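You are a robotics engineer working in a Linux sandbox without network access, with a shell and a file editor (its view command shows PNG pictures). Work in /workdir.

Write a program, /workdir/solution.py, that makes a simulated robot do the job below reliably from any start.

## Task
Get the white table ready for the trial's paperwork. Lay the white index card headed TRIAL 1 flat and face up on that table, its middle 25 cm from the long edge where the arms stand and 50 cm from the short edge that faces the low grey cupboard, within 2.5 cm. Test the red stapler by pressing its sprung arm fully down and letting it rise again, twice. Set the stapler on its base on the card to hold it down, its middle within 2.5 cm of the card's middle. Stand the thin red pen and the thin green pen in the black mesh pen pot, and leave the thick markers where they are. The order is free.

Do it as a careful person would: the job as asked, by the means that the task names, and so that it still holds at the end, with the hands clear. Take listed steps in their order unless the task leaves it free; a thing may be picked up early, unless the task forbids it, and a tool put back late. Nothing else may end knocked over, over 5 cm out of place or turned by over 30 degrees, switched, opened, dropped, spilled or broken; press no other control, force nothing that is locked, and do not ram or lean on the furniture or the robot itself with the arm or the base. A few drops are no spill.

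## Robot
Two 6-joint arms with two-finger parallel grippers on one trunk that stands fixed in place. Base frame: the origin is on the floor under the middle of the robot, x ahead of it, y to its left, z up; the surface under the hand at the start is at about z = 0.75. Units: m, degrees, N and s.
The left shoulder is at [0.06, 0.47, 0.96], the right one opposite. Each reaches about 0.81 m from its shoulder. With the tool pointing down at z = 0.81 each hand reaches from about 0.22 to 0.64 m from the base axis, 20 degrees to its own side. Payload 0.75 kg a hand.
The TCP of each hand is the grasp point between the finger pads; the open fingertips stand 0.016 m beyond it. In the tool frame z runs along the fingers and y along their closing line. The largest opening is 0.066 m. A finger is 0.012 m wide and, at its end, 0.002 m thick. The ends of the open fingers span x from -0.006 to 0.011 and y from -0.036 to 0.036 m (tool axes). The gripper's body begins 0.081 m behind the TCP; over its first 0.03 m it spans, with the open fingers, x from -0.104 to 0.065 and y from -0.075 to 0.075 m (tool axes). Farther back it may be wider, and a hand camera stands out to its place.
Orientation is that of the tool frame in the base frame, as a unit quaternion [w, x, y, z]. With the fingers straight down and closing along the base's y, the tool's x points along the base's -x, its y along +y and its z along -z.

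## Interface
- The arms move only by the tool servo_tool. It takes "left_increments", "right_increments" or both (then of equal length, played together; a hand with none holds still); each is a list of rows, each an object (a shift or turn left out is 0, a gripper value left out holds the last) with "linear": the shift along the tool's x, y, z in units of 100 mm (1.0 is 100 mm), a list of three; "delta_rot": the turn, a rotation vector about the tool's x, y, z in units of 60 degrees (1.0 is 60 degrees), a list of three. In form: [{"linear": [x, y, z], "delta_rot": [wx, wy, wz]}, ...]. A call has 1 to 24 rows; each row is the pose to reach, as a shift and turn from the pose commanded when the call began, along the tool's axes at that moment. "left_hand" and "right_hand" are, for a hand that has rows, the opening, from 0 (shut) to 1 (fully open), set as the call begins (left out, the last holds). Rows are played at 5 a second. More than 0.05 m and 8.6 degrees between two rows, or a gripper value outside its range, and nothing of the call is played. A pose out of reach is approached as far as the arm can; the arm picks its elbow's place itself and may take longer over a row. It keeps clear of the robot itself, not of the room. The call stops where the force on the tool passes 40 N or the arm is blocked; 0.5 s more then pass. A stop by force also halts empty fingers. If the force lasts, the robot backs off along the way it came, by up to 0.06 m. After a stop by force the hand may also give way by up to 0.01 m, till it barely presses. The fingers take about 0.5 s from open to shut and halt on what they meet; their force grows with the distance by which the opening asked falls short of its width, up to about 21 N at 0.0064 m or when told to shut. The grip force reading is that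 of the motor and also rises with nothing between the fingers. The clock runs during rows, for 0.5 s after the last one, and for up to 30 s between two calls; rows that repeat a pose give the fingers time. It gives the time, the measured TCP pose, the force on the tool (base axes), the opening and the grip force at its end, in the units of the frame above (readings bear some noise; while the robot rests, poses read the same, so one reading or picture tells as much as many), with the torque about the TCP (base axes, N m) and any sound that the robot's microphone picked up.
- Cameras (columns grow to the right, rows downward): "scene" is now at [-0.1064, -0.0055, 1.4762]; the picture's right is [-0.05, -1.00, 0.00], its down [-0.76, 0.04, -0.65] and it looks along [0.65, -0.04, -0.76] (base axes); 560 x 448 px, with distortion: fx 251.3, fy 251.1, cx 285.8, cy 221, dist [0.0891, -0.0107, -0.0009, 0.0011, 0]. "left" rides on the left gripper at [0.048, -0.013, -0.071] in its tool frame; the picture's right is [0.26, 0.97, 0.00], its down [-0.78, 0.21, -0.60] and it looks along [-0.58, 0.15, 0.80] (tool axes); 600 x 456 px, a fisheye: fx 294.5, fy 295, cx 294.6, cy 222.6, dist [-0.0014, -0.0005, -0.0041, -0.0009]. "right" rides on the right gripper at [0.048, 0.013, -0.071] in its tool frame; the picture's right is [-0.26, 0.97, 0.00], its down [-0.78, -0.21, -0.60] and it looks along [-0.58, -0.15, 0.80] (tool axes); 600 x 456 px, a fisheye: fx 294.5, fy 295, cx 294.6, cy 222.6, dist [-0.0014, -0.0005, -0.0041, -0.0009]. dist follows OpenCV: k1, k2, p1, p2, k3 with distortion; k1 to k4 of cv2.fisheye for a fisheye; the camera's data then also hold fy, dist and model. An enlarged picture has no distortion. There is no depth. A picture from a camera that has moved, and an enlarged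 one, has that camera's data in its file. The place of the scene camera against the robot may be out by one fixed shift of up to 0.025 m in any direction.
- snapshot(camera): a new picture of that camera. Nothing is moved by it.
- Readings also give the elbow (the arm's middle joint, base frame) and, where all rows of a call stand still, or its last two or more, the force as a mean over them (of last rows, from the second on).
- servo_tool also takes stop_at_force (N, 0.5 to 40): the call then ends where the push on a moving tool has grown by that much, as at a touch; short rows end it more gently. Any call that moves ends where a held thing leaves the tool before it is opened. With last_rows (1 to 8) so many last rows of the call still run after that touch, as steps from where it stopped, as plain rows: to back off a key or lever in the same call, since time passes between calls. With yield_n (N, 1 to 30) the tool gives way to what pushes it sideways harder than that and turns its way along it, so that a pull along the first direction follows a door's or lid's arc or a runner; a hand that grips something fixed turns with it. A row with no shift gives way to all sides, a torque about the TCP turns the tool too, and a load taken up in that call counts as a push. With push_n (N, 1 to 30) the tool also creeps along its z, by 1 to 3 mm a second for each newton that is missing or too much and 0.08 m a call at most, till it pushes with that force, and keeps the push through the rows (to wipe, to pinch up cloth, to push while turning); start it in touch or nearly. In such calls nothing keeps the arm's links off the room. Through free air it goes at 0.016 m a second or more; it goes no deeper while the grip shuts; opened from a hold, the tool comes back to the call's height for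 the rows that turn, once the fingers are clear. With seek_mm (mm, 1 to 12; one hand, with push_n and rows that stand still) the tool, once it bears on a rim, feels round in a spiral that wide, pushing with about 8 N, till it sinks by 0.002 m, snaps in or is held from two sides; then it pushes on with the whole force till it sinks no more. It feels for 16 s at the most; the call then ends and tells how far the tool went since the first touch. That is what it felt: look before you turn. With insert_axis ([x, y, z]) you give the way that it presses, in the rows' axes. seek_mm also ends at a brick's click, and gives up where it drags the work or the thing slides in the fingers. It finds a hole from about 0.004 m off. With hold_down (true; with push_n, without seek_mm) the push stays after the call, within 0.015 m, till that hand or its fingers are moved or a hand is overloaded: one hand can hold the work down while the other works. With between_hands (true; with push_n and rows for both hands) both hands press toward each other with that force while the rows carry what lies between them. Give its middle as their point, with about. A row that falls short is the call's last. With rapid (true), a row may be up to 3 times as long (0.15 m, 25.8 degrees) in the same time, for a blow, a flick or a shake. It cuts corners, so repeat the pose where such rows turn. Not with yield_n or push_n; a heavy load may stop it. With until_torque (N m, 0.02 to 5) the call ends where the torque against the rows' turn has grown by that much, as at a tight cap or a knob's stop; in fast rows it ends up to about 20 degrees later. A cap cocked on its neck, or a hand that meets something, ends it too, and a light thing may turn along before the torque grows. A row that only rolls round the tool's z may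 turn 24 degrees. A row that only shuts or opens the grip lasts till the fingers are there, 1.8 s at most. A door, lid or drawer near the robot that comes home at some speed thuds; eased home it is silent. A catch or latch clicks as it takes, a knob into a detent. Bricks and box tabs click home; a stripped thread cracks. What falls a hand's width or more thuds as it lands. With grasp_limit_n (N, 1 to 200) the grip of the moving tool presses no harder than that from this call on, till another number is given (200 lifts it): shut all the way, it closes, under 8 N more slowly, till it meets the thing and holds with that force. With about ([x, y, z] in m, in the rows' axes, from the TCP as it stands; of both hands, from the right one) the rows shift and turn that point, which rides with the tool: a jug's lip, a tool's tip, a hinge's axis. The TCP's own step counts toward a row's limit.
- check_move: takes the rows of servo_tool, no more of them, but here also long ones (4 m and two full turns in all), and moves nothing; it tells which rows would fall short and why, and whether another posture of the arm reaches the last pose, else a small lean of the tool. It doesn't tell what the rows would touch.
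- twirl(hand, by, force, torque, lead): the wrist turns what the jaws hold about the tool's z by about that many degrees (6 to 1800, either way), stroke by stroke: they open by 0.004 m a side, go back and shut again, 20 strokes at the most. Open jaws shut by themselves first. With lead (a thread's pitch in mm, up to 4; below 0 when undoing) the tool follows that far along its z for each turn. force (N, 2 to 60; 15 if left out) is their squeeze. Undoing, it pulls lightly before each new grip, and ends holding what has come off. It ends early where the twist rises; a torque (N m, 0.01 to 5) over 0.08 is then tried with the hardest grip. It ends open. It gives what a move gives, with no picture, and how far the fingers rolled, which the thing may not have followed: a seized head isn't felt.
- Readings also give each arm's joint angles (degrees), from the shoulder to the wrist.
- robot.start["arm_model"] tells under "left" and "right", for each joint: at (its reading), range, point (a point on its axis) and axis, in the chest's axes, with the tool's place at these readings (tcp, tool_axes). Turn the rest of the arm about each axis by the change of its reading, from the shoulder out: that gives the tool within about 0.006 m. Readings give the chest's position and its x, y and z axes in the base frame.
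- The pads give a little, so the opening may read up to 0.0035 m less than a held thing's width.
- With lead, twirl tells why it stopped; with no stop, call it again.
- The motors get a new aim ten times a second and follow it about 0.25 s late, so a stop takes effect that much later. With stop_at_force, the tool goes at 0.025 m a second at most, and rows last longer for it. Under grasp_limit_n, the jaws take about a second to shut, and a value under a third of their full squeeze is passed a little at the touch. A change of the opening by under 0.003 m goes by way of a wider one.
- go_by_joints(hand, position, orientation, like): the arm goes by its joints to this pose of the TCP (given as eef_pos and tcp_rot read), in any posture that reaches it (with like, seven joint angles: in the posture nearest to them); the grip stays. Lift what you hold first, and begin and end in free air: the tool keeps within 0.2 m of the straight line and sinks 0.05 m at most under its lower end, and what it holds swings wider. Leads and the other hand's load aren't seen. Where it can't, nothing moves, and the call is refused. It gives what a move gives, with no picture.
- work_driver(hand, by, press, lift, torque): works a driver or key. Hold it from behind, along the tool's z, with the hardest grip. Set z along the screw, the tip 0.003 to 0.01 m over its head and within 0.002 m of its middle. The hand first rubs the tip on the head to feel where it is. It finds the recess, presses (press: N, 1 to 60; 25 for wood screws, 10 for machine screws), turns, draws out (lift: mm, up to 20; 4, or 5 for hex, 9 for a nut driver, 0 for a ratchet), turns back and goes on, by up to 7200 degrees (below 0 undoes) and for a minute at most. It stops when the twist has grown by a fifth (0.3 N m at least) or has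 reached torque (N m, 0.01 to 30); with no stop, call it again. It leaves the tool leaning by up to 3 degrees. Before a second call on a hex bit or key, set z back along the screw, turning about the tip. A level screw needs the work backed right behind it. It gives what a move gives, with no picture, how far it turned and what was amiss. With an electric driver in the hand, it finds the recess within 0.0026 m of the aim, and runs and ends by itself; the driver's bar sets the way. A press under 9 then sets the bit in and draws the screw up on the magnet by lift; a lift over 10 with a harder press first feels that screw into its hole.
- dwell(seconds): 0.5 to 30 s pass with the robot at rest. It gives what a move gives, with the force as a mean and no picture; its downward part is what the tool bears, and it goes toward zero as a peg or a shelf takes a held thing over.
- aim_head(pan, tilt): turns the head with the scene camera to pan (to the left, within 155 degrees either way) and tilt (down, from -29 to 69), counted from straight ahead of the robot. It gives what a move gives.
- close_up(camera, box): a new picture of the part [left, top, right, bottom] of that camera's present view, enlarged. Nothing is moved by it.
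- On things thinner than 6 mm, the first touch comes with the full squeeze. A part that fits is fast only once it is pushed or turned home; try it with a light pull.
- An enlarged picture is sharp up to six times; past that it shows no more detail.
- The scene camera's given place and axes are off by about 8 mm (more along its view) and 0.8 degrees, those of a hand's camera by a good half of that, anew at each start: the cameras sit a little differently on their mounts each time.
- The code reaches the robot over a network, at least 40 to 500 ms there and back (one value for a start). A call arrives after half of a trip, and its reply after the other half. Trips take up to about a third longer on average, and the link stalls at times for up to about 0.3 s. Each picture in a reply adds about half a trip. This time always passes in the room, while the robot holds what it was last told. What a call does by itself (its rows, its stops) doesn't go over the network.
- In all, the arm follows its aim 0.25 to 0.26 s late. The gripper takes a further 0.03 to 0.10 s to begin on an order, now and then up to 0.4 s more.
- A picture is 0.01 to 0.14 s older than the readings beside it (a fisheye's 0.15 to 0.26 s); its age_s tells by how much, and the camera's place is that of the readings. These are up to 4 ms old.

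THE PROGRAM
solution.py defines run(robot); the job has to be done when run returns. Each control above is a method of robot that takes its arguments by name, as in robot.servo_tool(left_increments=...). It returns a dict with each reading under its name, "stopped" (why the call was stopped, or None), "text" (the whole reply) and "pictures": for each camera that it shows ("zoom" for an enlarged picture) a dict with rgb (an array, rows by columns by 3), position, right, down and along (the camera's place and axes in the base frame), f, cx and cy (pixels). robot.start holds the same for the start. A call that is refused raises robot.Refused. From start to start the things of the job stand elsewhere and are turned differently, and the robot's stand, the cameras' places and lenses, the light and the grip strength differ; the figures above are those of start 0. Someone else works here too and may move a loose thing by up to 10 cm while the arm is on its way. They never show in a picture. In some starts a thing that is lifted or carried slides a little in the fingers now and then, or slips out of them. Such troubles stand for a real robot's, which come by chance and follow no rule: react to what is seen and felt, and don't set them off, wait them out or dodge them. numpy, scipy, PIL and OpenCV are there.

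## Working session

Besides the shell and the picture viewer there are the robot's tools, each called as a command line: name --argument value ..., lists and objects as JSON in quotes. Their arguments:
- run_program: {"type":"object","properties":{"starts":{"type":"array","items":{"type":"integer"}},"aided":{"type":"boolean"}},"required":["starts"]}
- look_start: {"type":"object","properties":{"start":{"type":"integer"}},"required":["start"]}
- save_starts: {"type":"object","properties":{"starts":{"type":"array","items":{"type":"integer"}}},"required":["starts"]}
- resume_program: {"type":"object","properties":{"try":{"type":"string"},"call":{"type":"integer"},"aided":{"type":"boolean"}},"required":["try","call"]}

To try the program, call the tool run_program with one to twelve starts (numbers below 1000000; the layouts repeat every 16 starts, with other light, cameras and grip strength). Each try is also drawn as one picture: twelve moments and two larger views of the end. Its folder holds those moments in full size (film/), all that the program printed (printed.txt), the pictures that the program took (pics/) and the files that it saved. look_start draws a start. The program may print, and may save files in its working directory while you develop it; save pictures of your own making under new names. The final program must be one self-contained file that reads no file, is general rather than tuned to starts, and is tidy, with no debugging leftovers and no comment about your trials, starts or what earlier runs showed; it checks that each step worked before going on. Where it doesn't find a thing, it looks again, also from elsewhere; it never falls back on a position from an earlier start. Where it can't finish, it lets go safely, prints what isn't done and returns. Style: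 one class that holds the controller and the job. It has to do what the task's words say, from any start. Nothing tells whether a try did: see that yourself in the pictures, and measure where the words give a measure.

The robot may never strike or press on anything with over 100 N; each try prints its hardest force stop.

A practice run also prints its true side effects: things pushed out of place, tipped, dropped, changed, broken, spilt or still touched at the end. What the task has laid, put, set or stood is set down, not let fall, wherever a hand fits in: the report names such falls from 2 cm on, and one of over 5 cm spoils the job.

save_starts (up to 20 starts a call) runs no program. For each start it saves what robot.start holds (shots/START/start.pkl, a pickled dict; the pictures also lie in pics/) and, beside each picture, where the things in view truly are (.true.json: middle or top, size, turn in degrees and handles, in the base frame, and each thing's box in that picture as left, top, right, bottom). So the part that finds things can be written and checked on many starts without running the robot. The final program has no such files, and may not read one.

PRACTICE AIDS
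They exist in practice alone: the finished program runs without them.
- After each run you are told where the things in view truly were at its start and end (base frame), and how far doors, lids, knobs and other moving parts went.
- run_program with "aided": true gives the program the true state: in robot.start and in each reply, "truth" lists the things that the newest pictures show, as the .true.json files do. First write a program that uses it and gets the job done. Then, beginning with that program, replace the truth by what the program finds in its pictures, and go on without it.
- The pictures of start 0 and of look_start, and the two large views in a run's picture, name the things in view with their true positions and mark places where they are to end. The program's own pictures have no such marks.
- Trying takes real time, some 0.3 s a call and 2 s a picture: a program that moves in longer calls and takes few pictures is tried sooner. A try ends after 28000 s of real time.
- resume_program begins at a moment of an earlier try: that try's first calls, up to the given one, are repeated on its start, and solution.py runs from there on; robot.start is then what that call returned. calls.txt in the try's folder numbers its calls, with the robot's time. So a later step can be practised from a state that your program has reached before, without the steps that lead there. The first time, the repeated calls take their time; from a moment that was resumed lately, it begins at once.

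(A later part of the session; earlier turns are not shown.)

run_program --starts '[0,1,2,3]' --aided true

```text
start 0: the program ran to its end; ended at 515 s after 336 calls; force stops 0; side effects: none; picture: runs/009_start0/film.png
truly, at the start (base frame, m): trial card middle [0.268, 0.23, 0.751], turned 90.0 degrees; work table top [0.43, 0.31, 0.75], turned 0.0 degrees; stapler arm middle [0.517, -0.121, 0.791], turned to -0.0 degrees (shut 0.0, open 9.0); stapler middle [0.516, -0.121, 0.766], turned 0.0 degrees; pen middle [0.523, 0.147, 0.755], turned -104.0 degrees; pen pot middle [0.412, 0.42, 0.799], turned 66.0 degrees; pen middle [0.286, -0.001, 0.755], turned -71.0 degrees
truly, at the end (base frame, m): trial card middle [0.412, 0.006, 0.751], turned 88.0 degrees; work table top [0.43, 0.31, 0.75], turned 0.0 degrees; stapler arm middle [0.411, 0.008, 0.793], turned to -0.0 degrees (shut 0.0, open 9.0); stapler middle [0.41, 0.008, 0.768], turned -2.0 degrees; pen middle [0.414, 0.416, 0.813], turned 129.0 degrees; pen pot middle [0.412, 0.42, 0.799], turned 66.0 degrees; pen middle [0.408, 0.41, 0.824], turned -169.0 degrees; kitchen scale tare button middle [0.494, -0.425, 0.769], slid to -0.0 (shut 0.0, open 0.002)
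truly, parts that move: stapler arm turns from 0 (shut) to 9 (open) degrees: -0 at the start, -0 to 9 on the way, -0 at the end; kitchen scale tare button slides from 0 (shut) to 2 (open) mm: -0 at the start, -0 to -0 on the way, -0 at the end
Looking again: the card is not seen where it was

start 1: the program ran to its end; ended at 556 s after 427 calls; force stops 0; side effects: none; picture: runs/009_start1/film.png
truly, at the start (base frame, m): trial card middle [0.271, 0.349, 0.751], turned 90.0 degrees; work table top [0.48, 0.36, 0.75], turned 0.0 degrees; stapler arm middle [0.573, -0.077, 0.791], turned to -0.0 degrees (shut 0.0, open 9.0); stapler middle [0.572, -0.077, 0.766], turned 0.0 degrees; pen middle [0.61, 0.138, 0.755], turned 127.0 degrees; pen pot middle [0.612, 0.358, 0.799], turned 31.0 degrees; pen middle [0.32, 0.014, 0.755], turned 60.0 degrees
truly, at the end (base frame, m): trial card middle [0.468, 0.057, 0.751], turned 90.0 degrees; work table top [0.48, 0.36, 0.75], turned 0.0 degrees; stapler arm middle [0.467, 0.06, 0.793], turned to -0.0 degrees (shut 0.0, open 9.0); stapler middle [0.466, 0.059, 0.768], turned 20.0 degrees; pen middle [0.6, 0.338, 0.821], turned -113.0 degrees; pen pot middle [0.612, 0.358, 0.799], turned 31.0 degrees; pen middle [0.32, 0.014, 0.755], turned 60.0 degrees
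truly, parts that move: stapler arm turns from 0 (shut) to 9 (open) degrees: -0 at the start, -0 to 9 on the way, -0 at the end; kitchen scale tare button slides from 0 (shut) to 2 (open) mm: -0 at the start, -0 to -0 on the way, -0 at the end
Not found: the pen pot is nowhere to be seen
Not found: the pen pot is nowhere to be seen
Not found: the pen pot is nowhere to be seen
Not found: the pen pot is nowhere to be seen
Looking again: the stapler is not seen where it was
Not done: stand the red pen in the pot
Not done: stand the green pen in the pot

start 2: the program ran to its end; ended at 1312 s after 763 calls; force stops 0; side effects: none; picture: runs/009_start2/film.png
truly, at the start (base frame, m): trial card middle [0.3, 0.178, 0.751], turned 90.0 degrees; work table top [0.38, 0.31, 0.75], turned 0.0 degrees; stapler arm middle [0.53, -0.043, 0.791], turned to -0.0 degrees (shut 0.0, open 9.0); stapler middle [0.529, -0.043, 0.766], turned 0.0 degrees; pen middle [0.461, 0.202, 0.755], turned 26.0 degrees; pen pot middle [0.42, 0.368, 0.799], turned 148.0 degrees; pen middle [0.302, -0.235, 0.755], turned 56.0 degrees; block middle [0.543, 0.517, 0.802], turned 0.0 degrees; kitchen scale middle [0.53, -0.37, 0.759], turned -90.0 degrees
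truly, at the end (base frame, m): trial card middle [0.368, 0.007, 0.751], turned 88.0 degrees; work table top [0.38, 0.31, 0.75], turned 0.0 degrees; stapler arm middle [0.369, 0.008, 0.793], turned to -0.0 degrees (shut 0.0, open 9.0); stapler middle [0.368, 0.008, 0.768], turned -3.0 degrees; pen middle [0.424, 0.369, 0.813], turned -154.0 degrees; pen pot middle [0.42, 0.368, 0.799], turned 148.0 degrees; pen middle [0.423, 0.38, 0.814], turned 24.0 degrees; kitchen scale tare button middle [0.444, -0.425, 0.769], slid to -0.0 (shut 0.0, open 0.002); block middle [0.382, 0.69, 0.803], turned 1.0 degrees
truly, parts that move: stapler arm turns from 0 (shut) to 9 (open) degrees: -0 at the start, -0 to 9 on the way, -0 at the end; kitchen scale tare button slides from 0 (shut) to 2 (open) mm: -0 at the start, -0 to -0 on the way, -0 at the end
Looking again: the fingers missed the green pen
Looking again: no way was found to bring the red pen to the pot
Looking again: no way was found to bring the red pen to the pot
Looking again: no way was found to bring the red pen to the pot
Looking again: no way was found to bring the red pen to the pot
Looking again: no way was found to bring the red pen to the pot
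Looking again: no way was found to bring the green pen to the pot
Looking again: no way was found to bring the green pen to the pot
Looking again: no way was found to bring the green pen to the pot
Not done: stand the red pen in the pot
Not done: stand the green pen in the pot

start 3: the program ran to its end; ended at 514 s after 347 calls; force stops 0; side effects: none; picture: runs/009_start3/film.png
truly, at the start (base frame, m): trial card middle [0.28, 0.14, 0.751], turned 90.0 degrees; work table top [0.43, 0.31, 0.75], turned 0.0 degrees; stapler arm middle [0.503, -0.214, 0.791], turned to -0.0 degrees (shut 0.0, open 9.0); stapler middle [0.502, -0.214, 0.766], turned 0.0 degrees; pen middle [0.396, 0.205, 0.755], turned 128.0 degrees; pen pot middle [0.572, 0.154, 0.799], turned 61.0 degrees; pen middle [0.293, -0.284, 0.755], turned -128.0 degrees
truly, at the end (base frame, m): trial card middle [0.416, 0.009, 0.751], turned 88.0 degrees; work table top [0.43, 0.31, 0.75], turned 0.0 degrees; stapler arm middle [0.417, 0.014, 0.793], turned to -0.0 degrees (shut 0.0, open 9.0); stapler middle [0.416, 0.014, 0.768], turned -2.0 degrees; pen middle [0.558, 0.172, 0.822], turned -58.0 degrees; pen pot middle [0.572, 0.154, 0.799], turned 61.0 degrees; pen middle [0.577, 0.152, 0.812], turned 172.0 degrees; block middle [0.432, 0.622, 0.803], turned 1.0 degrees; kitchen scale tare button middle [0.494, -0.425, 0.769], slid to -0.0 (shut 0.0, open 0.002)
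truly, parts that move: stapler arm turns from 0 (shut) to 9 (open) degrees: -0 at the start, -0 to 9 on the way, -0 at the end; kitchen scale tare button slides from 0 (shut) to 2 (open) mm: -0 at the start, -0 to -0 on the way, -0 at the end
Looking again: the card is not seen where it was
Looking again: the card is not seen where it was
```

```bash
cd /workdir && for s in 0 1 2 3; do echo == $s; grep -E '^   (cal|arm|res|goal|hang)|^!|^> (approach|pot_pen|relay)|find_standing|find (pot|red|green) (survey|glance|confirm)' runs/009_start$s/out.txt | grep -v '^> find_st' | cut -c1-200 | uniq | head -48; done
```

```text
== 0
   cal {'scene': array([ 7.8, 12.2, -9.4,  0.8, -4.1, -1. ]), 'left': array([ 0.7, -2.5,  3. ,  0. ,  0. ,  0. ]), 'right': array([ 0.3,  1.1, -2.2,  0. ,  0. ,  0. ])} 
   arm {'left': array([-1. , -0.4,  0.2,  3.5, -1.9,  1.1, -2.8,  0.7, -0.7]), 'right': array([-0.3,  0. , -0.1,  0.1, -0.4, -0.4, -2.9,  1.3, -0.7])} 
   res [-0.5 -0.2 -0.4  0.3 -0.4 -0.5  0.1 -0.1 -0.  -1.   0.3  0.7 -0.2  1.1  0.3 -0.2  0.8  0.2  0.4  0.2  0.1 -0.5 -0.4  0.4 -0.   0.1  0.3  0.2  0.1 -0.4 -0.4 -0.3  0.4 -0.9  0.8  0.   0.1 -0.1 -0
   goal [0.42 0.   0.75] GOALERR [0.423 0.374]
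   find pot survey eye 1.46 {at=[0.415 0.418 0.75 ] yaw=0.000 score=0.92433953} ERR [ 2.6 -1.9] -66
   find red survey eye 1.46 {at=[0.526 0.145 0.75 ] yaw=-104.336 score=0.975} ERR [ 2.8 -1.8] -0
   find green survey eye 1.46 {at=[ 0.289 -0.003  0.75 ] yaw=-71.045 score=0.959} ERR [ 2.7 -2. ] -0
> pot_pen red
> approach {hand=left opening=0.036 lean=42 way=1 point_down=True cost=1.671 joints=[ 15.317  39.092  59.893  42.417  82.682 -95.318]} red
   find red glance eye 1.46 {at=[0.526 0.146 0.75 ] yaw=-104.588 score=0.982} ERR [ 2.6 -1.3] -1
   find pot glance eye 1.46 {at=[0.414 0.417 0.75 ] yaw=0.000 score=0.92615587} ERR [ 2.3 -2.7] -66
   hang [-5.4  6.9 -2.6] fit 1.39 [ 0.     0.003  0.075 -0.   ] TRUE-plan [-2.2  5.5 -2. ] TRUE-seen [-0.1  2.8  0.9] [0.895, 1.037]
   find pot survey eye 1.46 {at=[0.414 0.417 0.75 ] yaw=0.000 score=0.89376974} ERR [ 1.6 -2.9] -66
   find red survey eye 1.46 None 
   find green survey eye 1.46 {at=[ 0.289 -0.003  0.75 ] yaw=-71.022 score=0.959} ERR [ 2.7 -2. ] -0
< find_standing_pen {score=0.7888749} 0.1s
> pot_pen green
> approach {hand=left opening=0.036 lean=15 way=1 point_down=True cost=1.375 joints=[62.658 16.002 89.275  2.494 59.898 -9.335]} green
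   find green glance eye 1.46 {at=[ 0.289 -0.008  0.75 ] yaw=-69.683 score=0.620} ERR [ 3.4 -6.8] 1
   find green confirm eye 0.89 {at=[0.287 0.006 0.75 ] yaw=-78.161 score=0.960} ERR [0.6 7.1] -7
   find pot glance eye 1.46 {at=[0.414 0.418 0.75 ] yaw=0.000 score=0.8861718} ERR [ 1.9 -2.4] -66
   hang [-7.5  9.4 -5.6] fit 1.41 [ 0.003  0.006  0.075 -0.   ] TRUE-plan [-3.8 10.7 -5. ] TRUE-seen [0.4 5.5 0.8] [0.892, 1.035]
   find pot survey eye 1.46 {at=[0.413 0.417 0.75 ] yaw=0.000 score=0.8528064} ERR [ 1.4 -2.9] -66
   find red survey eye 1.46 None 
   find green survey eye 1.46 None 
< find_standing_pen {score=0.88089037} 0.1s
< find_standing_pen {score=0.78535813} 0.1s
> approach {hand=right opening=0.010 cost=0.720 joints=[37.973 32.784 61.667 -1.469 75.655  8.466]} stapler
   find pot survey eye 1.46 {at=[0.413 0.417 0.75 ] yaw=0.000 score=0.848526} ERR [ 1.2 -2.9] -66
   find red survey eye 1.46 None 
   find green survey eye 1.46 None 
< find_standing_pen {score=0.88787955} 0.1s
< find_standing_pen {score=0.78501374} 0.1s
> approach {hand=right opening=0.010 cost=1.631 joints=[39.527 36.729 56.112 -6.274 70.233 20.683]} stapler
   find pot survey eye 1.46 {at=[0.414 0.417 0.75 ] yaw=0.000 score=0.84713584} ERR [ 2.1 -2.6] -66
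   find red survey eye 1.46 None 
   find green survey eye 1.46 None 
< find_standing_pen {score=0.8582008} 0.1s
< find_standing_pen {score=0.8081956} 0.1s
> approach {hand=left opening=0.040 cost=1.190 joints=[ 50.    -18.786 129.86   -1.238  56.976   5.566]} card
   find pot survey eye 1.46 {at=[0.414 0.417 0.75 ] yaw=0.000 score=0.8485193} ERR [ 1.6 -2.9] -66
   find red survey eye 1.46 None 
   find green survey eye 1.46 None 
< find_standing_pen {score=0.8709424} 0.1s
< find_standing_pen {score=0.79693264} 0.1s
> approach {hand=left opening=0.040 cost=0.562 joints=[51.363 30.605 65.62   1.882 71.916 -9.036]} card
! confirm the card is not seen where it was
! approach the card is not seen where it was
== 1
   cal {'scene': array([  0.2, -13.7,  16.6,  -2. ,   7.3,   2.2]), 'left': array([ 4.5,  1.9, -7.1,  0. ,  0. ,  0. ]), 'right': array([0., 0., 0., 0., 0., 0.])} 
   arm {'left': array([-0.5, -0.1, -0.1,  1.5,  0.3,  0.3,  1.5, -2.7, -0.3]), 'right': array([ 1.3,  0.2, -0.1, -4.1, -1.1,  0.2, -4. ,  2.1, -0.2])} 
   res [-0.9  0.3 -0.3  0.3 -0.1 -0.5  0.3  0.1  0.1 -1.3  0.3  0.5 -0.3  0.7 -0.   0.   0.7 -0.1  0.5  0.2  0.2 -0.1  0.  -1.2 -0.1  0.3  0.1 -0.1 -0.3  0.7  0.3 -0.5  0.3 -0.1  1.  -0.4 -0. ] 
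   goal [0.474 0.049 0.75 ] GOALERR [ 3.942 -1.5  ]
   find pot survey eye 1.49 {at=[0.614 0.356 0.75 ] yaw=0.000 score=0.93104124} ERR [ 2.4 -2.4] -31
   find red survey eye 1.49 {at=[0.612 0.135 0.75 ] yaw=127.551 score=0.948} ERR [ 2.1 -3.2] 1
   find green survey eye 1.49 {at=[0.322 0.014 0.75 ] yaw=59.522 score=0.964} ERR [1.8 0.3] -0
> pot_pen red
> approach {hand=left opening=0.036 lean=30 way=1 point_down=False cost=2.565 joints=[ 24.319  29.791  71.316  17.13   53.164 -35.313]} red
   find red glance eye 1.49 {at=[0.612 0.135 0.75 ] yaw=127.669 score=0.953} ERR [ 1.7 -3.4] 1
   find pot glance eye 1.49 {at=[0.614 0.355 0.75 ] yaw=0.000 score=0.90053064} ERR [ 2.1 -2.9] -31
   hang [3.7 5.3 0.1] fit 1.39 [ 0.003 -0.     0.     0.05 ] TRUE-plan [-1.3  6.7 -2.8] TRUE-seen [-1.8  3.1 -2.8] [0.893, 1.035]
   find pot survey eye 1.49 None 
   find red survey eye 1.49 {at=[0.67 0.37 0.75] yaw=14.109 score=0.838} ERR [69.7 31.6] 127
   find green survey eye 1.49 {at=[0.322 0.014 0.75 ] yaw=59.466 score=0.963} ERR [1.7 0.1] -1
> pot_pen red
! locate the pen pot is nowhere to be seen
! pot_pen the pen pot is nowhere to be seen
   find pot survey eye 1.49 None 
   find red survey eye 1.49 {at=[0.67 0.37 0.75] yaw=14.224 score=0.836} ERR [70.4 31.6] 127
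   find green survey eye 1.49 {at=[0.322 0.014 0.75 ] yaw=59.546 score=0.970} ERR [1.8 0.4] -0
> pot_pen red
! locate the pen pot is nowhere to be seen
! pot_pen the pen pot is nowhere to be seen
   find pot survey eye 1.49 None 
   find red survey eye 1.49 {at=[0.67  0.369 0.75 ] yaw=14.167 score=0.839} ERR [69.5 31.4] 127
   find green survey eye 1.49 {at=[0.322 0.014 0.75 ] yaw=59.539 score=0.965} ERR [1.8 0.4] -0
> pot_pen green
! locate the pen pot is nowhere to be seen
! pot_pen the pen pot is nowhere to be seen
   find pot survey eye 1.49 None 
   find red survey eye 1.49 {at=[0.671 0.369 0.75 ] yaw=14.315 score=0.839} ERR [70.5 31.5] 127
   find green survey eye 1.49 {at=[0.322 0.014 0.75 ] yaw=59.592 score=0.965} ERR [1.9 0.5] -0
> pot_pen green
! locate the pen pot is nowhere to be seen
! pot_pen the pen pot is nowhere to be seen
   find pot survey eye 1.49 None 
   find red survey eye 1.49 {at=[0.67  0.369 0.75 ] yaw=14.335 score=0.832} ERR [69.7 31.4] 127
   find green survey eye 1.49 {at=[0.322 0.014 0.75 ] yaw=59.552 score=0.965} ERR [1.8 0.4] -0
> approach {hand=right opening=0.010 cost=1.809 joints=[38.509 36.729 56.112 -2.837 69.372  9.206]} stapler
   find pot survey eye 1.49 None 
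   find red survey eye 1.49 {at=[0.67  0.369 0.75 ] yaw=14.214 score=0.832} ERR [69.7 31.4] 127
   find green survey eye 1.49 {at=[0.322 0.015 0.75 ] yaw=59.599 score=0.962} ERR [1.9 0.5] -0
> approach {hand=left opening=0.040 cost=1.889 joints=[  -3.66   -23.216  135.559   23.333   70.71  -102.056]} card
   find pot survey eye 1.49 None 
   find red survey eye 1.49 {at=[0.67  0.369 0.75 ] yaw=14.135 score=0.828} ERR [70.  31.5] 127
   find green survey eye 1.49 {at=[0.322 0.014 0.75 ] yaw=59.472 score=0.963} ERR [1.7 0.2] -1
> approach {hand=left opening=0.040 cost=0.457 joints=[46.211 28.296 69.475 -0.268 70.232  1.275]} card
== 2
   cal {'scene': array([-9.3, -7.3,  7.7, -4.6, -2.2,  3.2]), 'left': array([0., 0., 0., 0., 0., 0.]), 'right': array([-0.2,  0.2, -3.3,  0. ,  0. ,  0. ])} 
   arm {'left': array([-0.1, -0.3,  0.3,  1. , -0.9,  0.4, -1. ,  2.2, -1.6]), 'right': array([-0.2, -0.2,  0.1,  0.7,  1.8,  0.9,  4.7,  1.6,  0.1])} 
   res [-0.6 -0.1 -0.2  0.4 -0.  -0.6  0.   0.2  0.2 -0.9  0.6  0.2 -0.2  0.6  0.1 -0.2  0.2  0.3  0.4 -0.4 -0.1 -0.  -0.1 -0.6  0.2 -0.2  0.2  0.9 -0.4  0.4 -0.2  0.2 -0.1 -0.1 -0.2  0.  -0.5  0.6  0
   goal [0.367 0.002 0.75 ] GOALERR [-3.28  1.66]
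   find pot survey eye 1.48 {at=[0.418 0.367 0.75 ] yaw=0.000 score=0.95332795} ERR [-1.8 -1. ] -148
   find red survey eye 1.48 {at=[0.465 0.206 0.75 ] yaw=26.110 score=0.938} ERR [4.3 4.1] 0
   find green survey eye 1.48 {at=[ 0.299 -0.231  0.75 ] yaw=55.962 score=0.973} ERR [-2.8  3.6] -0
> pot_pen red
> approach {hand=left opening=0.036 lean=42 way=1 point_down=True cost=1.518 joints=[ 56.001  17.009  96.785 -45.872  67.427 101.028]} red
   find red glance eye 1.48 None 
   find red confirm eye 0.86 {at=[0.476 0.21  0.75 ] yaw=26.075 score=0.830} ERR [15.5  7.9] 0
   find pot glance eye 1.48 {at=[0.418 0.367 0.75 ] yaw=0.000 score=0.951829} ERR [-1.5 -0.6] -148
   hang [ 6.6  1.  -5.8] fit 0.82 [ 0.     0.006 -0.025  0.05 ] TRUE-plan [-2.1 -2.7  5.3] TRUE-seen [-4.8 -3.1 11.2] [0.904, 1.047]
   find pot survey eye 1.48 {at=[0.417 0.366 0.75 ] yaw=0.000 score=0.902445} ERR [-2.7 -1.6] -148
   find red survey eye 1.48 None 
   find green survey eye 1.48 {at=[ 0.299 -0.231  0.75 ] yaw=55.987 score=0.974} ERR [-2.6  3.8] -0
< find_standing_pen {score=0.8058338} 0.1s
> pot_pen green
> relay_pen green ..
> approach {hand=right opening=0.036 cost=0.658 joints=[ 44.41   -3.46  113.611   0.     69.849 -11.577]} green
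   find green glance eye 1.48 {at=[ 0.299 -0.231  0.75 ] yaw=55.809 score=0.979} ERR [-2.9  3.9] -0
! carry the fingers missed the green pen
! relay_pen the fingers missed the green pen
! pot_pen the fingers missed the green pen
   find pot survey eye 1.48 {at=[0.417 0.366 0.75 ] yaw=0.000 score=0.9037182} ERR [-2.7 -1.6] -148
   find red survey eye 1.48 None 
   find green survey eye 1.48 {at=[ 0.393 -0.206  0.75 ] yaw=52.596 score=0.970} ERR [-2.9  3.9] -0
< find_standing_pen {score=0.8027083} 0.1s
> pot_pen green
> relay_pen green ..
> approach {hand=right opening=0.036 cost=0.698 joints=[ 37.857  12.112  93.576   0.     74.313 -14.739]} green
   find green glance eye 1.48 {at=[ 0.393 -0.206  0.75 ] yaw=52.166 score=0.977} ERR [-2.8  4.5] -1
   find pot survey eye 1.48 {at=[0.418 0.367 0.75 ] yaw=0.000 score=0.9081523} ERR [-2.  -1.2] -148
   find red survey eye 1.48 None 
   find green survey eye 1.48 {at=[ 0.335 -0.007  0.75 ] yaw=57.924 score=0.977} ERR [-1.3  4.8] -0
< find_standing_pen {score=0.7950254} 0.1s
> pot_pen green
> approach {hand=left opening=0.036 lean=42 way=1 point_down=False cost=2.415 joints=[ 40.068  30.123  75.575  43.83   73.104 -94.89 ]} green
   find green glance eye 1.48 {at=[ 0.334 -0.007  0.75 ] yaw=57.920 score=0.978} ERR [-1.5  4.9] -0
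   find pot glance eye 1.48 {at=[0.418 0.367 0.75 ] yaw=0.000 score=0.9019123} ERR [-1.7 -0.8] -148
   hang [ 3.5 -4.9 -5.9] fit 1.38 [ 0.     0.006 -0.05  -0.   ] TRUE-plan [ 0.1 -4.8 -3.5] TRUE-seen [-1.3 -2.8  2.4] [0.892, 1.035]
   find pot survey eye 1.48 None 
   find red survey eye 1.48 None 
   find green survey eye 1.48 {at=[0.478 0.42  0.75 ] yaw=30.569 score=0.694} ERR [55.1 40. ] 7
> pot_pen red
> relay_pen red ..
! relay_pen no way was found to bring the red pen to the pot
! pot_pen no way was found to bring the red pen to the pot
== 3
   cal {'scene': array([-1.6, 22. ,  5.4, -0.2, -2.3,  5.3]), 'left': array([0., 0., 0., 0., 0., 0.]), 'right': array([0., 0., 0., 0., 0., 0.])} 
   arm {'left': array([-1.4, -0. , -0.2,  4.7, -2.3,  0.2, -5.7,  2. , -1.1]), 'right': array([-0.5, -0.1,  0.1,  2.2, -1.3,  0.6, -0.4, -1.9, -0.3])} 
   res [-0.3  0.  -0.2  0.1  0.  -0.5  0.1  0.2  0.2  0.5 -0.3  0.2  0.  -0.7  0.3  0.   6.5  0.6  0.2 -0.3 -0.7  0.4  0.6 -0.7 -0.8  0.3 -0.2  0.3 -0.1 -0.3 -0.2 -0.2  0.3 -1.   0.3  0.3  0.4  0.1 -0
   goal [0.422 0.002 0.75 ] GOALERR [2.396 1.869]
   find pot survey eye 1.48 {at=[0.574 0.153 0.75 ] yaw=0.000 score=0.9382908} ERR [ 1.5 -0.9] -61
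   find red survey eye 1.48 {at=[0.4   0.204 0.75 ] yaw=127.841 score=0.937} ERR [ 3.7 -1. ] -0
   find green survey eye 1.48 {at=[ 0.296 -0.283  0.75 ] yaw=-128.254 score=0.979} ERR [2.9 0.5] -0
> pot_pen red
> approach {hand=left opening=0.036 lean=0 way=-1 point_down=True cost=1.179 joints=[ 37.502  13.067  92.212   0.     74.721 -14.656]} red
   find red glance eye 1.48 {at=[0.4   0.204 0.75 ] yaw=127.746 score=0.943} ERR [ 3.7 -1.2] -0
   find pot glance eye 1.48 {at=[0.574 0.153 0.75 ] yaw=0.000 score=0.92135376} ERR [ 1.8 -0.5] -61
   hang [-5.1 -3.9  0.2] fit 1.18 [ 0.    -0.    -0.025 -0.05 ] TRUE-plan [-9.9  0.7  4.7] TRUE-seen [-8.   2.2  4.6] [0.9, 1.043]
   find pot survey eye 1.48 {at=[0.573 0.153 0.75 ] yaw=0.000 score=0.8975613} ERR [ 1.3 -0.9] -61
   find red survey eye 1.48 None 
   find green survey eye 1.48 {at=[ 0.296 -0.283  0.75 ] yaw=-128.260 score=0.981} ERR [3.  0.7] -0
< find_standing_pen {score=0.741838} 0.1s
> pot_pen green
> relay_pen green ..
> approach {hand=right opening=0.036 cost=0.671 joints=[ 37.63  -10.247 120.963   0.     69.285 -14.11 ]} green
   find green glance eye 1.48 {at=[ 0.296 -0.283  0.75 ] yaw=-128.229 score=0.979} ERR [3.3 1.2] -0
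   find pot survey eye 1.48 {at=[0.573 0.153 0.75 ] yaw=0.000 score=0.8984043} ERR [ 1.3 -0.9] -61
   find red survey eye 1.48 None 
   find green survey eye 1.48 {at=[ 0.294 -0.016  0.75 ] yaw=-119.855 score=0.975} ERR [ 3.3 -1.2] -1
< find_standing_pen {score=0.7424225} 0.1s
> pot_pen green
> approach {hand=left opening=0.036 lean=42 way=1 point_down=True cost=2.233 joints=[ 44.309  24.186  85.456  45.186  65.977 -93.152]} green
   find green glance eye 1.48 {at=[ 0.295 -0.016  0.75 ] yaw=-120.054 score=0.975} ERR [ 3.5 -0.8] -1
   find pot glance eye 1.48 {at=[0.574 0.153 0.75 ] yaw=0.000 score=0.8835688} ERR [ 2.1 -0.8] -61
   hang [  4.8   7.5 -11.7] fit 1.38 [0.    0.012 0.05  0.05 ] TRUE-plan [-6.4  4.3 -1.9] TRUE-seen [-8.4  0.9  9.9] [0.892, 1.035]
   find pot survey eye 1.48 {at=[0.574 0.153 0.75 ] yaw=0.000 score=0.8622978} ERR [ 1.5 -1.2] -61
   find red survey eye 1.48 None 
   find green survey eye 1.48 None 
< find_standing_pen {score=0.7194338} 0.1s
< find_standing_pen {score=0.87158614} 0.1s
> approach {hand=right opening=0.010 cost=0.155 joints=[30.592 30.706 64.612  0.    84.682 30.556]} stapler
   find pot survey eye 1.48 {at=[0.574 0.152 0.75 ] yaw=0.000 score=0.8567442} ERR [ 1.5 -1.9] -61
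   find red survey eye 1.48 None 
   find green survey eye 1.48 None 
< find_standing_pen {score=0.7118781} 0.1s
< find_standing_pen {score=0.87285185} 0.1s
> approach {hand=left opening=0.040 cost=0.560 joints=[ 54.592  -3.935 115.044   1.34   56.949  -6.021]} card
! confirm the card is not seen where it was
! approach the card is not seen where it was
! slide_card the card is not seen where it was
   find pot survey eye 1.48 {at=[0.574 0.153 0.75 ] yaw=0.000 score=0.8579094} ERR [ 1.5 -1.2] -61
   find red survey eye 1.48 None 
   find green survey eye 1.48 None 
< find_standing_pen {score=0.71911305} 0.1s
```

```bash
cd /workdir && sed -n '/^> test_stapler/,$p' runs/009_start0/out.txt | grep -vE 'find (pot|red|green)|standing|pic (zoom|scene)' | sed 's/ lag .*//; s/ q  *$//' | cut -c1-150 | head -190
```

```text
> test_stapler
> approach {hand=right opening=0.010 cost=0.720 joints=[37.973 32.784 61.667 -1.469 75.655  8.466]} stapler
   #158 239s swing r tips [ 485.2 -141.1  934.7] F [-14.6, -13.0, -2.6] w 0.0657 q [38 33 62 -1 76  8] 
   #159 241s move r tips [ 490.8 -139.9  853.7] F [2.4, 2.3, 5.6] w 0.0657
        move err [-0.7 -0.8 -2.3]
   find stapler glance eye 1.46 {at=[ 0.516 -0.123  0.75 ] yaw=0.108 score=0.681} ERR [ 0.2 -2.3] 0
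   #161 pic right
   find stapler confirm eye 0.94 {at=[ 0.514 -0.124  0.75 ] yaw=-0.111 score=0.954} ERR [-1.9 -3.1] -0
   #162 244s move r tips [ 478.6 -123.2  837.8] F [3.0, 1.5, 5.5] w 0.0105
        ~ stapler [0.52, -0.118, 0.766] 0.0 tilt 0 [0.75, 0.782]
        move err [-1.2 -0.5  1.7]
   #163 246s move r tips [ 477.1 -123.5  811.4] F [4.2, 1.9, 4.1] w 0.0105
        ~ stapler [0.574, -0.088, 0.766] 5.0 tilt 0 [0.75, 0.782]
        move err [-2.7 -0.8 -0.7]
> feel_down right 0.776
   #164 247s nudge r tips [ 477.2 -123.3  808.5] F [2.4, 2.1, 4.6] w 0.0105
   #165 248s nudge r tips [ 477.  -123.5  803.2] F [-1.3, -1.3, 5.2] w 0.0105
   #166 250s nudge r tips [ 477.4 -123.3  800.7] F [1.4, 1.1, 4.1] w 0.0105
   #167 251s nudge r tips [ 477.3 -123.1  798. ] F [-0.4, -1.1, 5.6] w 0.0105
   #168 252s nudge r tips [ 477.2 -123.   795.1] F [0.9, 0.2, 4.8] w 0.0105
   #169 253s nudge r tips [ 477.5 -122.8  793.1] F [3.3, 1.7, 4.3] w 0.0105
   #170 255s nudge r tips [ 477.  -122.8  790.1] F [2.4, 0.3, 5.2] w 0.0105
   #171 256s nudge r tips [ 476.9 -123.   786.9] F [2.8, 1.7, 5.7] w 0.0105
   #172 257s nudge r tips [ 476.5 -123.4  783.7] F [-0.5, -1.5, 5.0] w 0.0105
   #173 258s nudge r tips [ 476.5 -123.1  780.4] F [0.1, -0.9, 3.7] w 0.0105
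   #174 260s nudge r tips [ 476.3 -123.   777.2] F [-0.4, -0.2, 4.6] w 0.0105
   #175 261s nudge r tips [ 476.9 -123.   774.4] F [3.7, 1.6, 4.9] w 0.0105
< feel_down False 0.0s
   #176 264s move r tips [ 477.5 -123.3  835.3] F [2.4, 2.5, -7.3] w 0.0105
        move err [ -2.2  -0.3 -15.8]
   #177 266s move r tips [ 479.  -122.2  944.7] F [-1.5, -0.1, -7.7] w 0.0105
        move err [1.5 1.  1.3]
   #178 268s swing r tips [ 251.7 -467.7 1126.7] F [7.0, 2.3, 6.2] w 0.0105 q [  0 -34 105   0 100   1] 
   find stapler glance eye 1.46 {at=[ 0.577 -0.09   0.75 ] yaw=5.179 score=0.907} ERR [ 2.8 -2.1] 0
> survey
   find stapler survey eye 1.46 {at=[ 0.577 -0.09   0.75 ] yaw=5.088 score=0.906} ERR [ 2.8 -2.1] 0
   find card survey eye 1.46 {at=[0.271 0.229 0.75 ] yaw=0.000 score=1.128} ERR [ 3.4 -0.5] -90
> test_stapler
> approach {hand=right opening=0.010 cost=1.631 joints=[39.527 36.729 56.112 -6.274 70.233 20.683]} stapler
   #185 279s swing r tips [ 518.2 -115.4  933.2] F [-16.2, -13.7, -2.8] w 0.0105 q [39 37 57 -6 70 21] 
   #186 280s move r tips [ 534.4 -109.2  850.5] F [-1.9, 0.6, 4.8] w 0.066
        move err [ 0.9 -3.2 -5.5]
   find stapler glance eye 1.46 None 
   #188 pic right
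   find stapler confirm eye 0.92 {at=[ 0.571 -0.091  0.75 ] yaw=4.889 score=0.930} ERR [-3.3 -3.3] -0
   #189 283s move r tips [538.6 -90.6 843.8] F [-16.1, -14.8, 0.5] w 0.0093
        move err [1.4 2.8 7.8]
   #190 285s move r tips [532.7 -94.7 809.2] F [3.2, 2.7, 5.5] w 0.0093
        move err [-4.1 -0.9 -2.8]
> feel_down right 0.776
   #191 287s nudge r tips [532.5 -94.6 807.3] F [2.1, 2.7, 6.7] w 0.0093
        ~ arm 1.3
   #192 288s nudge r tips [532.3 -94.5 804.8] F [-1.9, -1.3, 6.9] w 0.0093
        ~ arm 2.7
   #193 289s nudge r tips [532.7 -94.  802.9] F [1.9, 2.5, 7.4] w 0.0093
        ~ arm 3.8
   #194 290s nudge r tips [532.8 -93.9 800.5] F [1.7, 0.6, 7.5] w 0.0093
        ~ arm 5.0
   #195 292s nudge r tips [532.8 -93.3 798. ] F [0.6, 2.4, 8.8] w 0.0093
        ~ arm 6.4
   #196 293s nudge r tips [532.7 -93.4 796.1] F [1.5, 2.1, 7.9] w 0.0093
        ~ arm 7.6
   #197 294s nudge r tips [532.7 -93.4 793.3] F [0.3, 4.1, 9.2] w 0.0093 q   heard: thud
        ~ arm 9.0
   #198 295s nudge r tips [532.9 -93.3 793.2] F [-0.5, 0.8, 12.9] w 0.0093
   #199 296s nudge r tips [533.1 -93.1 793.1] F [-5.6, -2.7, 15.5] w 0.0093
< feel_down True 0.0s
   #200 299s move r tips [534.6 -97.2 829. ] F [-0.2, 0.4, -8.5] w 0.0093
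        ~ arm -0.0
        move err [ -2.   -3.2 -22. ]
   #201 301s move r tips [535.9 -95.8 810.7] F [1.0, 1.4, 4.4] w 0.0093
        move err [-1.  -2.1 -1.3]
> feel_down right 0.776
   #202 302s nudge r tips [536.2 -95.9 808.8] F [3.0, 4.1, 6.8] w 0.0093
        ~ arm 0.7
   #203 303s nudge r tips [536.1 -95.9 806.6] F [2.6, 1.1, 6.6] w 0.0093
        ~ arm 1.9
   #204 305s nudge r tips [536.3 -95.5 804. ] F [-0.5, 1.0, 5.9] w 0.0093
        ~ arm 3.3
   #205 306s nudge r tips [536.5 -95.3 802. ] F [0.3, 2.3, 7.8] w 0.0093
        ~ arm 4.5
   #206 307s nudge r tips [536.4 -95.1 799.6] F [0.2, 0.1, 8.0] w 0.0093
        ~ arm 5.7
   #207 308s nudge r tips [536.7 -95.  797.1] F [0.1, 1.0, 8.0] w 0.0093
        ~ arm 7.3
   #208 310s nudge r tips [536.7 -94.4 794.4] F [1.7, 2.4, 8.1] w 0.0093 q   heard: thud
        ~ arm 8.8
   #209 311s nudge r tips [537.  -94.6 793.6] F [3.8, 4.5, 13.8] w 0.0093
   #210 312s nudge r tips [537.2 -94.5 793.6] F [-1.1, 0.1, 15.1] w 0.0093
< feel_down True 0.0s
   #211 315s move r tips [538.9 -95.2 850.2] F [-0.6, -0.8, -7.9] w 0.0093
        ~ arm -0.0
        move err [ 1.8 -1.7 -0.8]
   #212 317s move r tips [ 524.4 -106.3  947.1] F [0.4, -1.4, -8.1] w 0.0093
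        move err [2.  2.8 3.9]
   #213 319s swing r tips [ 251.5 -468.7 1126.5] F [7.6, 2.0, 6.6] w 0.0093 q [  0 -34 105   0 100   0] 
   find stapler glance eye 1.46 {at=[ 0.578 -0.09   0.75 ] yaw=4.938 score=0.911} ERR [ 4.1 -1.6] -0
> survey
   find stapler survey eye 1.46 {at=[ 0.578 -0.089  0.75 ] yaw=4.929 score=0.908} ERR [ 4.1 -1.4] -0
   find card survey eye 1.46 {at=[0.271 0.229 0.75 ] yaw=-1.200 score=1.125} ERR [ 3.  -0.5] -91
> slide_card
> approach {hand=left opening=0.040 cost=1.190 joints=[ 50.    -18.786 129.86   -1.238  56.976   5.566]} card
   #220 330s swing l tips [239.6 260.  943.8] F [1.2, 1.2, 6.6] w 0.036 q [ 50 -19 130  -1  57   6] 
   #221 332s move l tips [239.3 259.2 823.2] F [0.0, -1.6, 7.3] w 0.066
        move err [-3.   1.   0.2]
   find card glance eye 1.46 {at=[0.271 0.227 0.75 ] yaw=-0.400 score=0.852} ERR [ 3.3 -2.6] -90
   #223 pic left
   find card confirm eye 0.89 {at=[0.268 0.238 0.75 ] yaw=-9.600 score=1.116} ERR [0.3 7.5] -100
   #224 337s move l tips [271.6 232.5 790.4] F [-7.2, 7.2, 5.6] w 0.04
        move err [ 0.7  2.9 -2.6]
   #225 339s move l tips [272.5 229.4 768.2] F [1.9, -1.2, 7.2] w 0.04
        move err [ 1.5 -0.   1.2]
> feel_down left 0.735
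   #226 340s nudge l tips [271.7 230.2 765.9] F [0.2, 0.2, 6.8] w 0.04
   #227 341s nudge l tips [271.3 229.9 765.5] F [0.9, 0.5, 7.9] w 0.04
   #228 342s nudge l tips [271.5 229.8 764.2] F [1.7, -0.8, 7.3] w 0.04
   #229 344s nudge l tips [271.2 230.1 763. ] F [0.6, 1.3, 7.4] w 0.04
   #230 345s nudge l tips [271.1 230.  761.3] F [1.4, -1.2, 6.9] w 0.04
   #231 346s nudge l tips [270.8 230.5 760.2] F [-0.3, 1.5, 6.9] w 0.04
   #232 348s nudge l tips [271.  230.7 758.7] F [-0.3, 1.0, 7.6] w 0.04
   #233 349s nudge l tips [270.7 230.3 758.3] F [1.3, 0.0, 7.3] w 0.04
   #234 350s nudge l tips [270.8 230.  756.5] F [1.3, 0.2, 6.6] w 0.04
   #235 351s nudge l tips [270.7 230.1 755. ] F [-1.4, -0.1, 7.7] w 0.04
   #236 352s nudge l tips [270.6 230.2 753.9] F [-0.7, 0.5, 6.4] w 0.04
   #237 354s nudge l tips [270.6 230.4 753.4] F [-0.1, -1.3, 7.0] w 0.04
   #238 355s nudge l tips [271.2 230.2 752.6] F [-0.7, 1.4, 11.2] w 0.04
   #239 356s nudge l tips [271.4 230.1 752.4] F [-4.3, 3.0, 14.8] w 0.04
< feel_down True 0.0s
   #240 358s nudge l tips [293.3 198.4 752.4] F [-8.1, 12.2, 12.8] w 0.0403
        ~ card [0.29, 0.198, 0.751] 90.0 tilt 0 [0.75, 0.752]
   #241 360s nudge l tips [314.1 166.6 752.6] F [-8.7, 12.0, 12.2] w 0.04
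        ~ card [0.311, 0.167, 0.751] 90.0 tilt 0 [0.75, 0.752]
   #242 362s nudge l tips [335.7 132.7 752.7] F [-8.5, 13.2, 11.6] w 0.04
        ~ card [0.333, 0.133, 0.751] 89.0 tilt 0 [0.75, 0.752]
   #243 364s nudge l tips [358.3  98.6 753. ] F [-9.3, 12.9, 11.5] w 0.04
        ~ card [0.355, 0.1, 0.751] 89.0 tilt 0 [0.75, 0.752]
   #244 366s nudge l tips [378.8  66.9 752.8] F [-9.4, 13.6, 10.7] w 0.04
        ~ card [0.376, 0.069, 0.751] 89.0 tilt 0 [0.75, 0.752]
   #245 367s nudge l tips [400.1  33.2 752.7] F [-12.1, 15.5, 11.0] w 0.04
        ~ card [0.398, 0.035, 0.751] 89.0 tilt 0 [0.75, 0.752]
   #246 369s nudge l tips [421.2   0.6 753. ] F [-12.2, 18.5, 11.6] w 0.04
        ~ card [0.418, 0.003, 0.751] 89.0 tilt 0 [0.75, 0.752]
   #247 370s nudge l tips [421.2   0.4 753. ] F [-9.6, 14.2, 8.8] w 0.04
> ease_off left
   #248 372s nudge l tips [421.    0.4 753. ] F [-8.8, 13.9, 6.4] w 0.04
   #249 373s nudge l tips [420.6   0.8 753. ] F [-1.2, 3.2, 4.4] w 0.04
   #250 374s nudge l tips [420.    1.2 752.9] F [3.0, -1.2, 2.8] w 0.04
   #251 376s nudge l tips [419.    2.1 752.9] F [0.9, 0.1, 1.7] w 0.04
        ~ card [0.417, 0.005, 0.751] 89.0 tilt 0 [0.75, 0.752]
   #252 377s nudge l tips [417.9   3.1 752.8] F [-3.4, 4.5, 1.3] w 0.04
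   #253 378s nudge l tips [417.    3.8 753.1] F [0.2, 1.6, -0.5] w 0.04
        ~ card [0.415, 0.007, 0.751] 89.0 tilt 0 [0.75, 0.752]
   #254 379s nudge l tips [415.9   4.5 753. ] F [4.1, -3.3, -2.2] w 0.04
   #255 381s nudge l tips [415.4   5.2 752.8] F [9.2, -11.2, -4.2] w 0.04
        ~ card [0.413, 0.008, 0.751] 89.0 tilt 0 [0.75, 0.752]
   #256 383s move l tips [410.9   9.9 773.5] F [0.2, 0.0, -8.8] w 0.04
        ~ card [0.411, 0.01, 0.751] 89.0 tilt 0 [0.75, 0.752]
        move err [ -4.2   4.3 -19.5]
> survey
   #257 385s move l tips [393.1  31.5 945.4] F [0.4, -1.0, -8.7] w 0.04
        move err [-0.6 -0.9  2. ]
   #258 388s swing l tips [ 252.2  470.4 1126.1] F [8.6, -0.4, 7.4] w 0.04 q [  0 -34 105   0 100   0] 
   find stapler survey eye 1.46 {at=[ 0.578 -0.089  0.75 ] yaw=4.992 score=0.907} ERR [ 4.1 -1.5] -0
   find card survey eye 1.46 {at=[0.414 0.008 0.75 ] yaw=-2.400 score=1.121} ERR [ 2.8 -2. ] -91
> slide_card
> approach {hand=left opening=0.040 cost=0.562 joints=[51.363 30.605 65.62   1.882 71.916 -9.036]} card
   #264 397s swing l tips [389.1  48.5 935.8] F [-11.6, 15.1, -1.6] w 0.04 q [51 31 66  2 73 -9] 
   #265 399s move l tips [391.6  44.9 822. ] F [1.8, -2.4, 5.3] w 0.066
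        move err [-1.9  1.6 -1. ]
   find card glance eye 1.46 {at=[0.414 0.008 0.75 ] yaw=-2.000 score=0.840} ERR [ 3.1 -1.7] -91
   #267 pic left
   find card confirm eye 0.89 {at=[0.41 0.02 0.75] yaw=-10.000 score=1.095} ERR [-1.2  9.8] -99
! confirm the card is not seen where it was
! approach the card is not seen where it was
! slide_card the card is not seen where it was
> survey
   #268 405s move l tips [390.6  45.2 926.6] F [0.3, -1.2, -8.2] w 0.066
        move err [ -0.7  -0.2 -16.8]
   #269 408s swing l tips [ 252.9  469.9 1126.2] F [9.7, -1.7, 7.2] w 0.066 q [  0 -34 105   0 100   0] 
   find stapler survey eye 1.46 {at=[ 0.578 -0.089  0.75 ] yaw=4.972 score=0.909} ERR [ 4.  -1.5] -0
   find card survey eye 1.46 {at=[0.413 0.009 0.75 ] yaw=-1.600 score=1.119} ERR [ 2.3 -1.2] -91
> slide_card
> approach {hand=left opening=0.040 cost=0.562 joints=[51.354 30.397 65.97   1.886 71.775 -9.05 ]} card
   #275 418s swing l tips [388.8  49.4 935.8] F [-11.9, 14.4, -2.2] w 0.066 q [51 31 66  2 73 -9] 
   #276 420s move l tips [389.7  46.6 821.4] F [2.3, -2.3, 4.9] w 0.066
        move err [-3.3  2.6 -1.6]
   find card glance eye 1.46 {at=[0.414 0.008 0.75 ] yaw=-2.400 score=0.810} ERR [ 2.9 -1.7] -91
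   #278 pic left
   find card confirm eye 0.89 {at=[0.41  0.019 0.75 ] yaw=-10.400 score=1.071} ERR [-1.4  8.9] -99
   #279 426s move l tips [411.7   9.2 789.7] F [-11.8, 15.5, 2.6] w 0.04
```

```bash
cd /workdir && cat > dev/t17.py <<'E'
import re,sys,numpy as np,glob
for f in sorted(glob.glob(f'runs/{sys.argv[1]}_*/out.txt')):
    rows=[];last={}
    for l in open(f):
        m=re.match(r'\s+#\d+ \d+s (\w+) (\w) tips \[(.*?)\] F \[(.*?)\]',l)
        if m:
            h=m[2];p=np.array(m[3].split(),float);prev=last.get(h,p);last[h]=p;F=eval(m[4])
        m=re.match(r'\s+move err \[(.*?)\] lag \[(.*?)\]',l)
        if m:
            e=np.array(m[1].split(),float);lag=np.array(m[2].split(),float)
            r=np.hypot(p[0]-60,abs(p[1]-(470 if h=='l' else -470)))
            d=p-prev
            if abs(d[2])>np.hypot(*d[:2]): rows.append((h,d[2]>0,round(r),lag[1] if d[2]>0 else lag[4],lag[2],lag[5],e[2]))
    print(f)
    for h in 'lr':
        for up in (0,1):
            R=sorted(r[2:] for r in rows if r[0]==h and r[1]==up)
            R=R[::max(1,len(R)//8)]
            print(' ',h,'up' if up else 'dn',' '.join(f'{a}:{b}({c},{d})' for a,b,c,d,e in R))
E
python3 dev/t17.py 009
```

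```text
runs/009_start0/out.txt
  l dn 277:-0.5(0.7,0.1) 321:-0.1(0.6,-0.0) 344:-0.2(0.9,0.1) 355:0.1(0.9,-0.2) 357:0.1(0.8,0.1) 364:0.0(0.8,0.2) 478:0.2(0.7,-0.1) 481:0.5(0.7,-0.1) 482:0.3(0.7,-0.0) 537:0.2(0.5,0.1) 539:0.4(0.4,-0.1) 549:0.2(0.6,0.2) 551:-0.0(0.6,0.2) 551:0.1(1.1,0.2) 582:0.4(0.6,0.0)
  l up 349:2.2(0.7,-0.2) 366:2.1(1.0,0.2) 483:2.4(0.9,-0.1) 538:2.8(0.5,-0.1) 551:2.4(1.3,-0.0) 553:2.6(1.2,0.0) 556:2.8(0.8,0.2) 579:2.8(1.0,-0.0) 584:3.1(0.5,0.0)
  r dn 542:0.2(0.8,0.1) 543:0.6(0.8,-0.2) 592:-0.0(1.0,0.6) 593:0.9(0.6,0.6) 596:1.0(1.2,-0.8) 604:0.5(0.6,-0.3) 605:0.5(0.8,-0.1) 644:0.4(0.6,0.6)
  r up 543:2.6(0.9,0.1) 545:3.0(-0.1,0.1) 589:2.4(1.5,0.6) 590:3.3(-0.4,-0.1) 595:2.8(0.8,0.6) 604:2.9(0.8,-0.3) 608:2.8(1.2,-0.1) 641:3.4(0.6,0.6) 645:3.5(0.6,0.6)
runs/009_start1/out.txt
  l dn 222:-0.0(0.7,-0.0) 247:0.2(0.5,-0.4) 529:0.2(0.8,-0.0) 562:0.0(0.8,0.6) 571:0.4(0.9,-0.0) 586:0.3(1.4,0.1) 607:0.5(0.3,-0.2) 609:0.7(0.3,0.1)
  l up 552:2.5(1.5,-0.0) 552:2.7(0.8,0.6) 564:2.7(0.7,-0.4) 581:3.1(0.4,-0.4) 582:2.8(1.0,-0.0) 603:2.7(0.8,-0.2)
  r dn 599:0.4(0.5,-0.0) 601:0.0(0.5,0.4) 602:0.2(0.8,0.0) 613:0.1(0.8,0.6) 615:0.5(0.9,-0.4) 650:0.3(0.9,0.4) 667:0.7(0.5,0.4)
  r up 590:2.6(0.9,0.6) 603:3.4(0.1,0.0) 613:3.0(0.8,-0.4) 616:3.0(0.7,0.6) 631:2.5(0.8,0.7) 649:3.7(1.0,0.4) 652:3.8(1.0,0.4) 671:3.1(0.8,0.4)
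runs/009_start2/out.txt
  l dn 335:0.1(0.7,-0.3) 357:-0.0(0.8,-0.1) 362:-0.0(0.8,-0.1) 366:0.1(0.9,-0.0) 375:0.3(0.6,-0.3) 459:0.2(0.5,-0.1) 461:0.3(0.5,0.1) 462:0.2(0.5,0.1) 526:0.1(1.1,0.1) 532:0.1(0.2,0.1) 533:0.5(0.2,0.1)
  l up 359:2.3(0.6,-0.1) 367:2.0(0.9,-0.0) 462:2.1(0.9,0.1) 530:2.6(0.8,0.1) 548:2.5(1.4,-0.3) 548:2.9(0.8,-0.3)
  r dn 316:-0.2(-0.3,0.2) 328:-0.0(0.8,0.2) 338:0.0(0.7,0.2) 407:0.4(0.7,-0.5) 421:0.2(1.0,0.0) 423:0.1(1.0,-0.5) 527:0.7(1.1,0.1) 565:0.3(1.2,0.2) 592:0.1(0.8,0.5) 595:0.4(1.0,-0.1) 604:0.0(1.5,0.5) 607:0.1(1.5,0.5) 608:0.5(0.9,-0.4) 631:0.5(1.2,0.5)
  r up 339:1.9(1.0,0.2) 414:2.5(1.0,-0.3) 415:2.3(1.0,0.1) 518:2.4(1.5,0.1) 530:2.9(0.6,0.1) 567:2.8(1.0,0.2) 568:2.9(0.6,0.2) 583:2.9(0.6,-0.4) 606:3.0(0.9,0.5) 607:2.8(1.1,-0.4) 628:3.3(1.2,0.3)
runs/009_start3/out.txt
  l dn 357:-0.5(0.6,-0.2) 357:-0.1(0.9,0.0) 402:0.3(-0.0,-0.5) 408:-0.1(0.8,0.0) 474:0.5(0.6,-0.3) 514:0.4(0.8,-0.4) 514:0.8(0.8,-0.9) 519:0.4(0.4,-0.4) 536:0.2(0.9,0.2) 536:0.3(1.1,0.2) 576:0.4(0.9,0.1) 599:0.0(0.4,0.4) 600:0.3(0.4,-0.4) 603:0.1(0.8,-0.1) 605:-0.0(0.9,-0.1)
  l up 356:1.3(0.8,-0.2) 473:2.6(0.7,-0.3) 514:2.4(0.8,-0.4) 537:2.4(1.0,0.2) 549:3.2(0.3,-0.5) 553:3.3(0.2,0.1) 576:2.4(0.7,-0.1) 578:3.4(0.2,-0.5) 582:3.1(0.5,0.1) 584:2.7(0.6,0.4)
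  r dn 280:-0.2(-0.1,-0.2) 293:0.0(0.7,-0.2) 298:-0.3(0.7,0.3) 467:0.2(0.4,-0.0) 477:0.4(1.2,-0.1) 480:0.2(1.2,0.1) 481:0.3(0.5,0.1) 497:0.4(1.2,0.0) 505:0.1(1.1,-0.1) 517:0.4(0.4,-0.2) 600:0.6(0.8,-0.2)
  r up 296:2.1(0.7,-0.1) 479:2.2(1.3,0.1) 480:2.6(0.8,0.1) 485:2.8(0.5,0.1) 506:2.7(0.8,-0.1) 506:2.8(0.7,-0.1) 516:2.8(0.7,-0.2) 572:2.3(0.8,-0.2) 604:3.2(0.3,-0.2)
```

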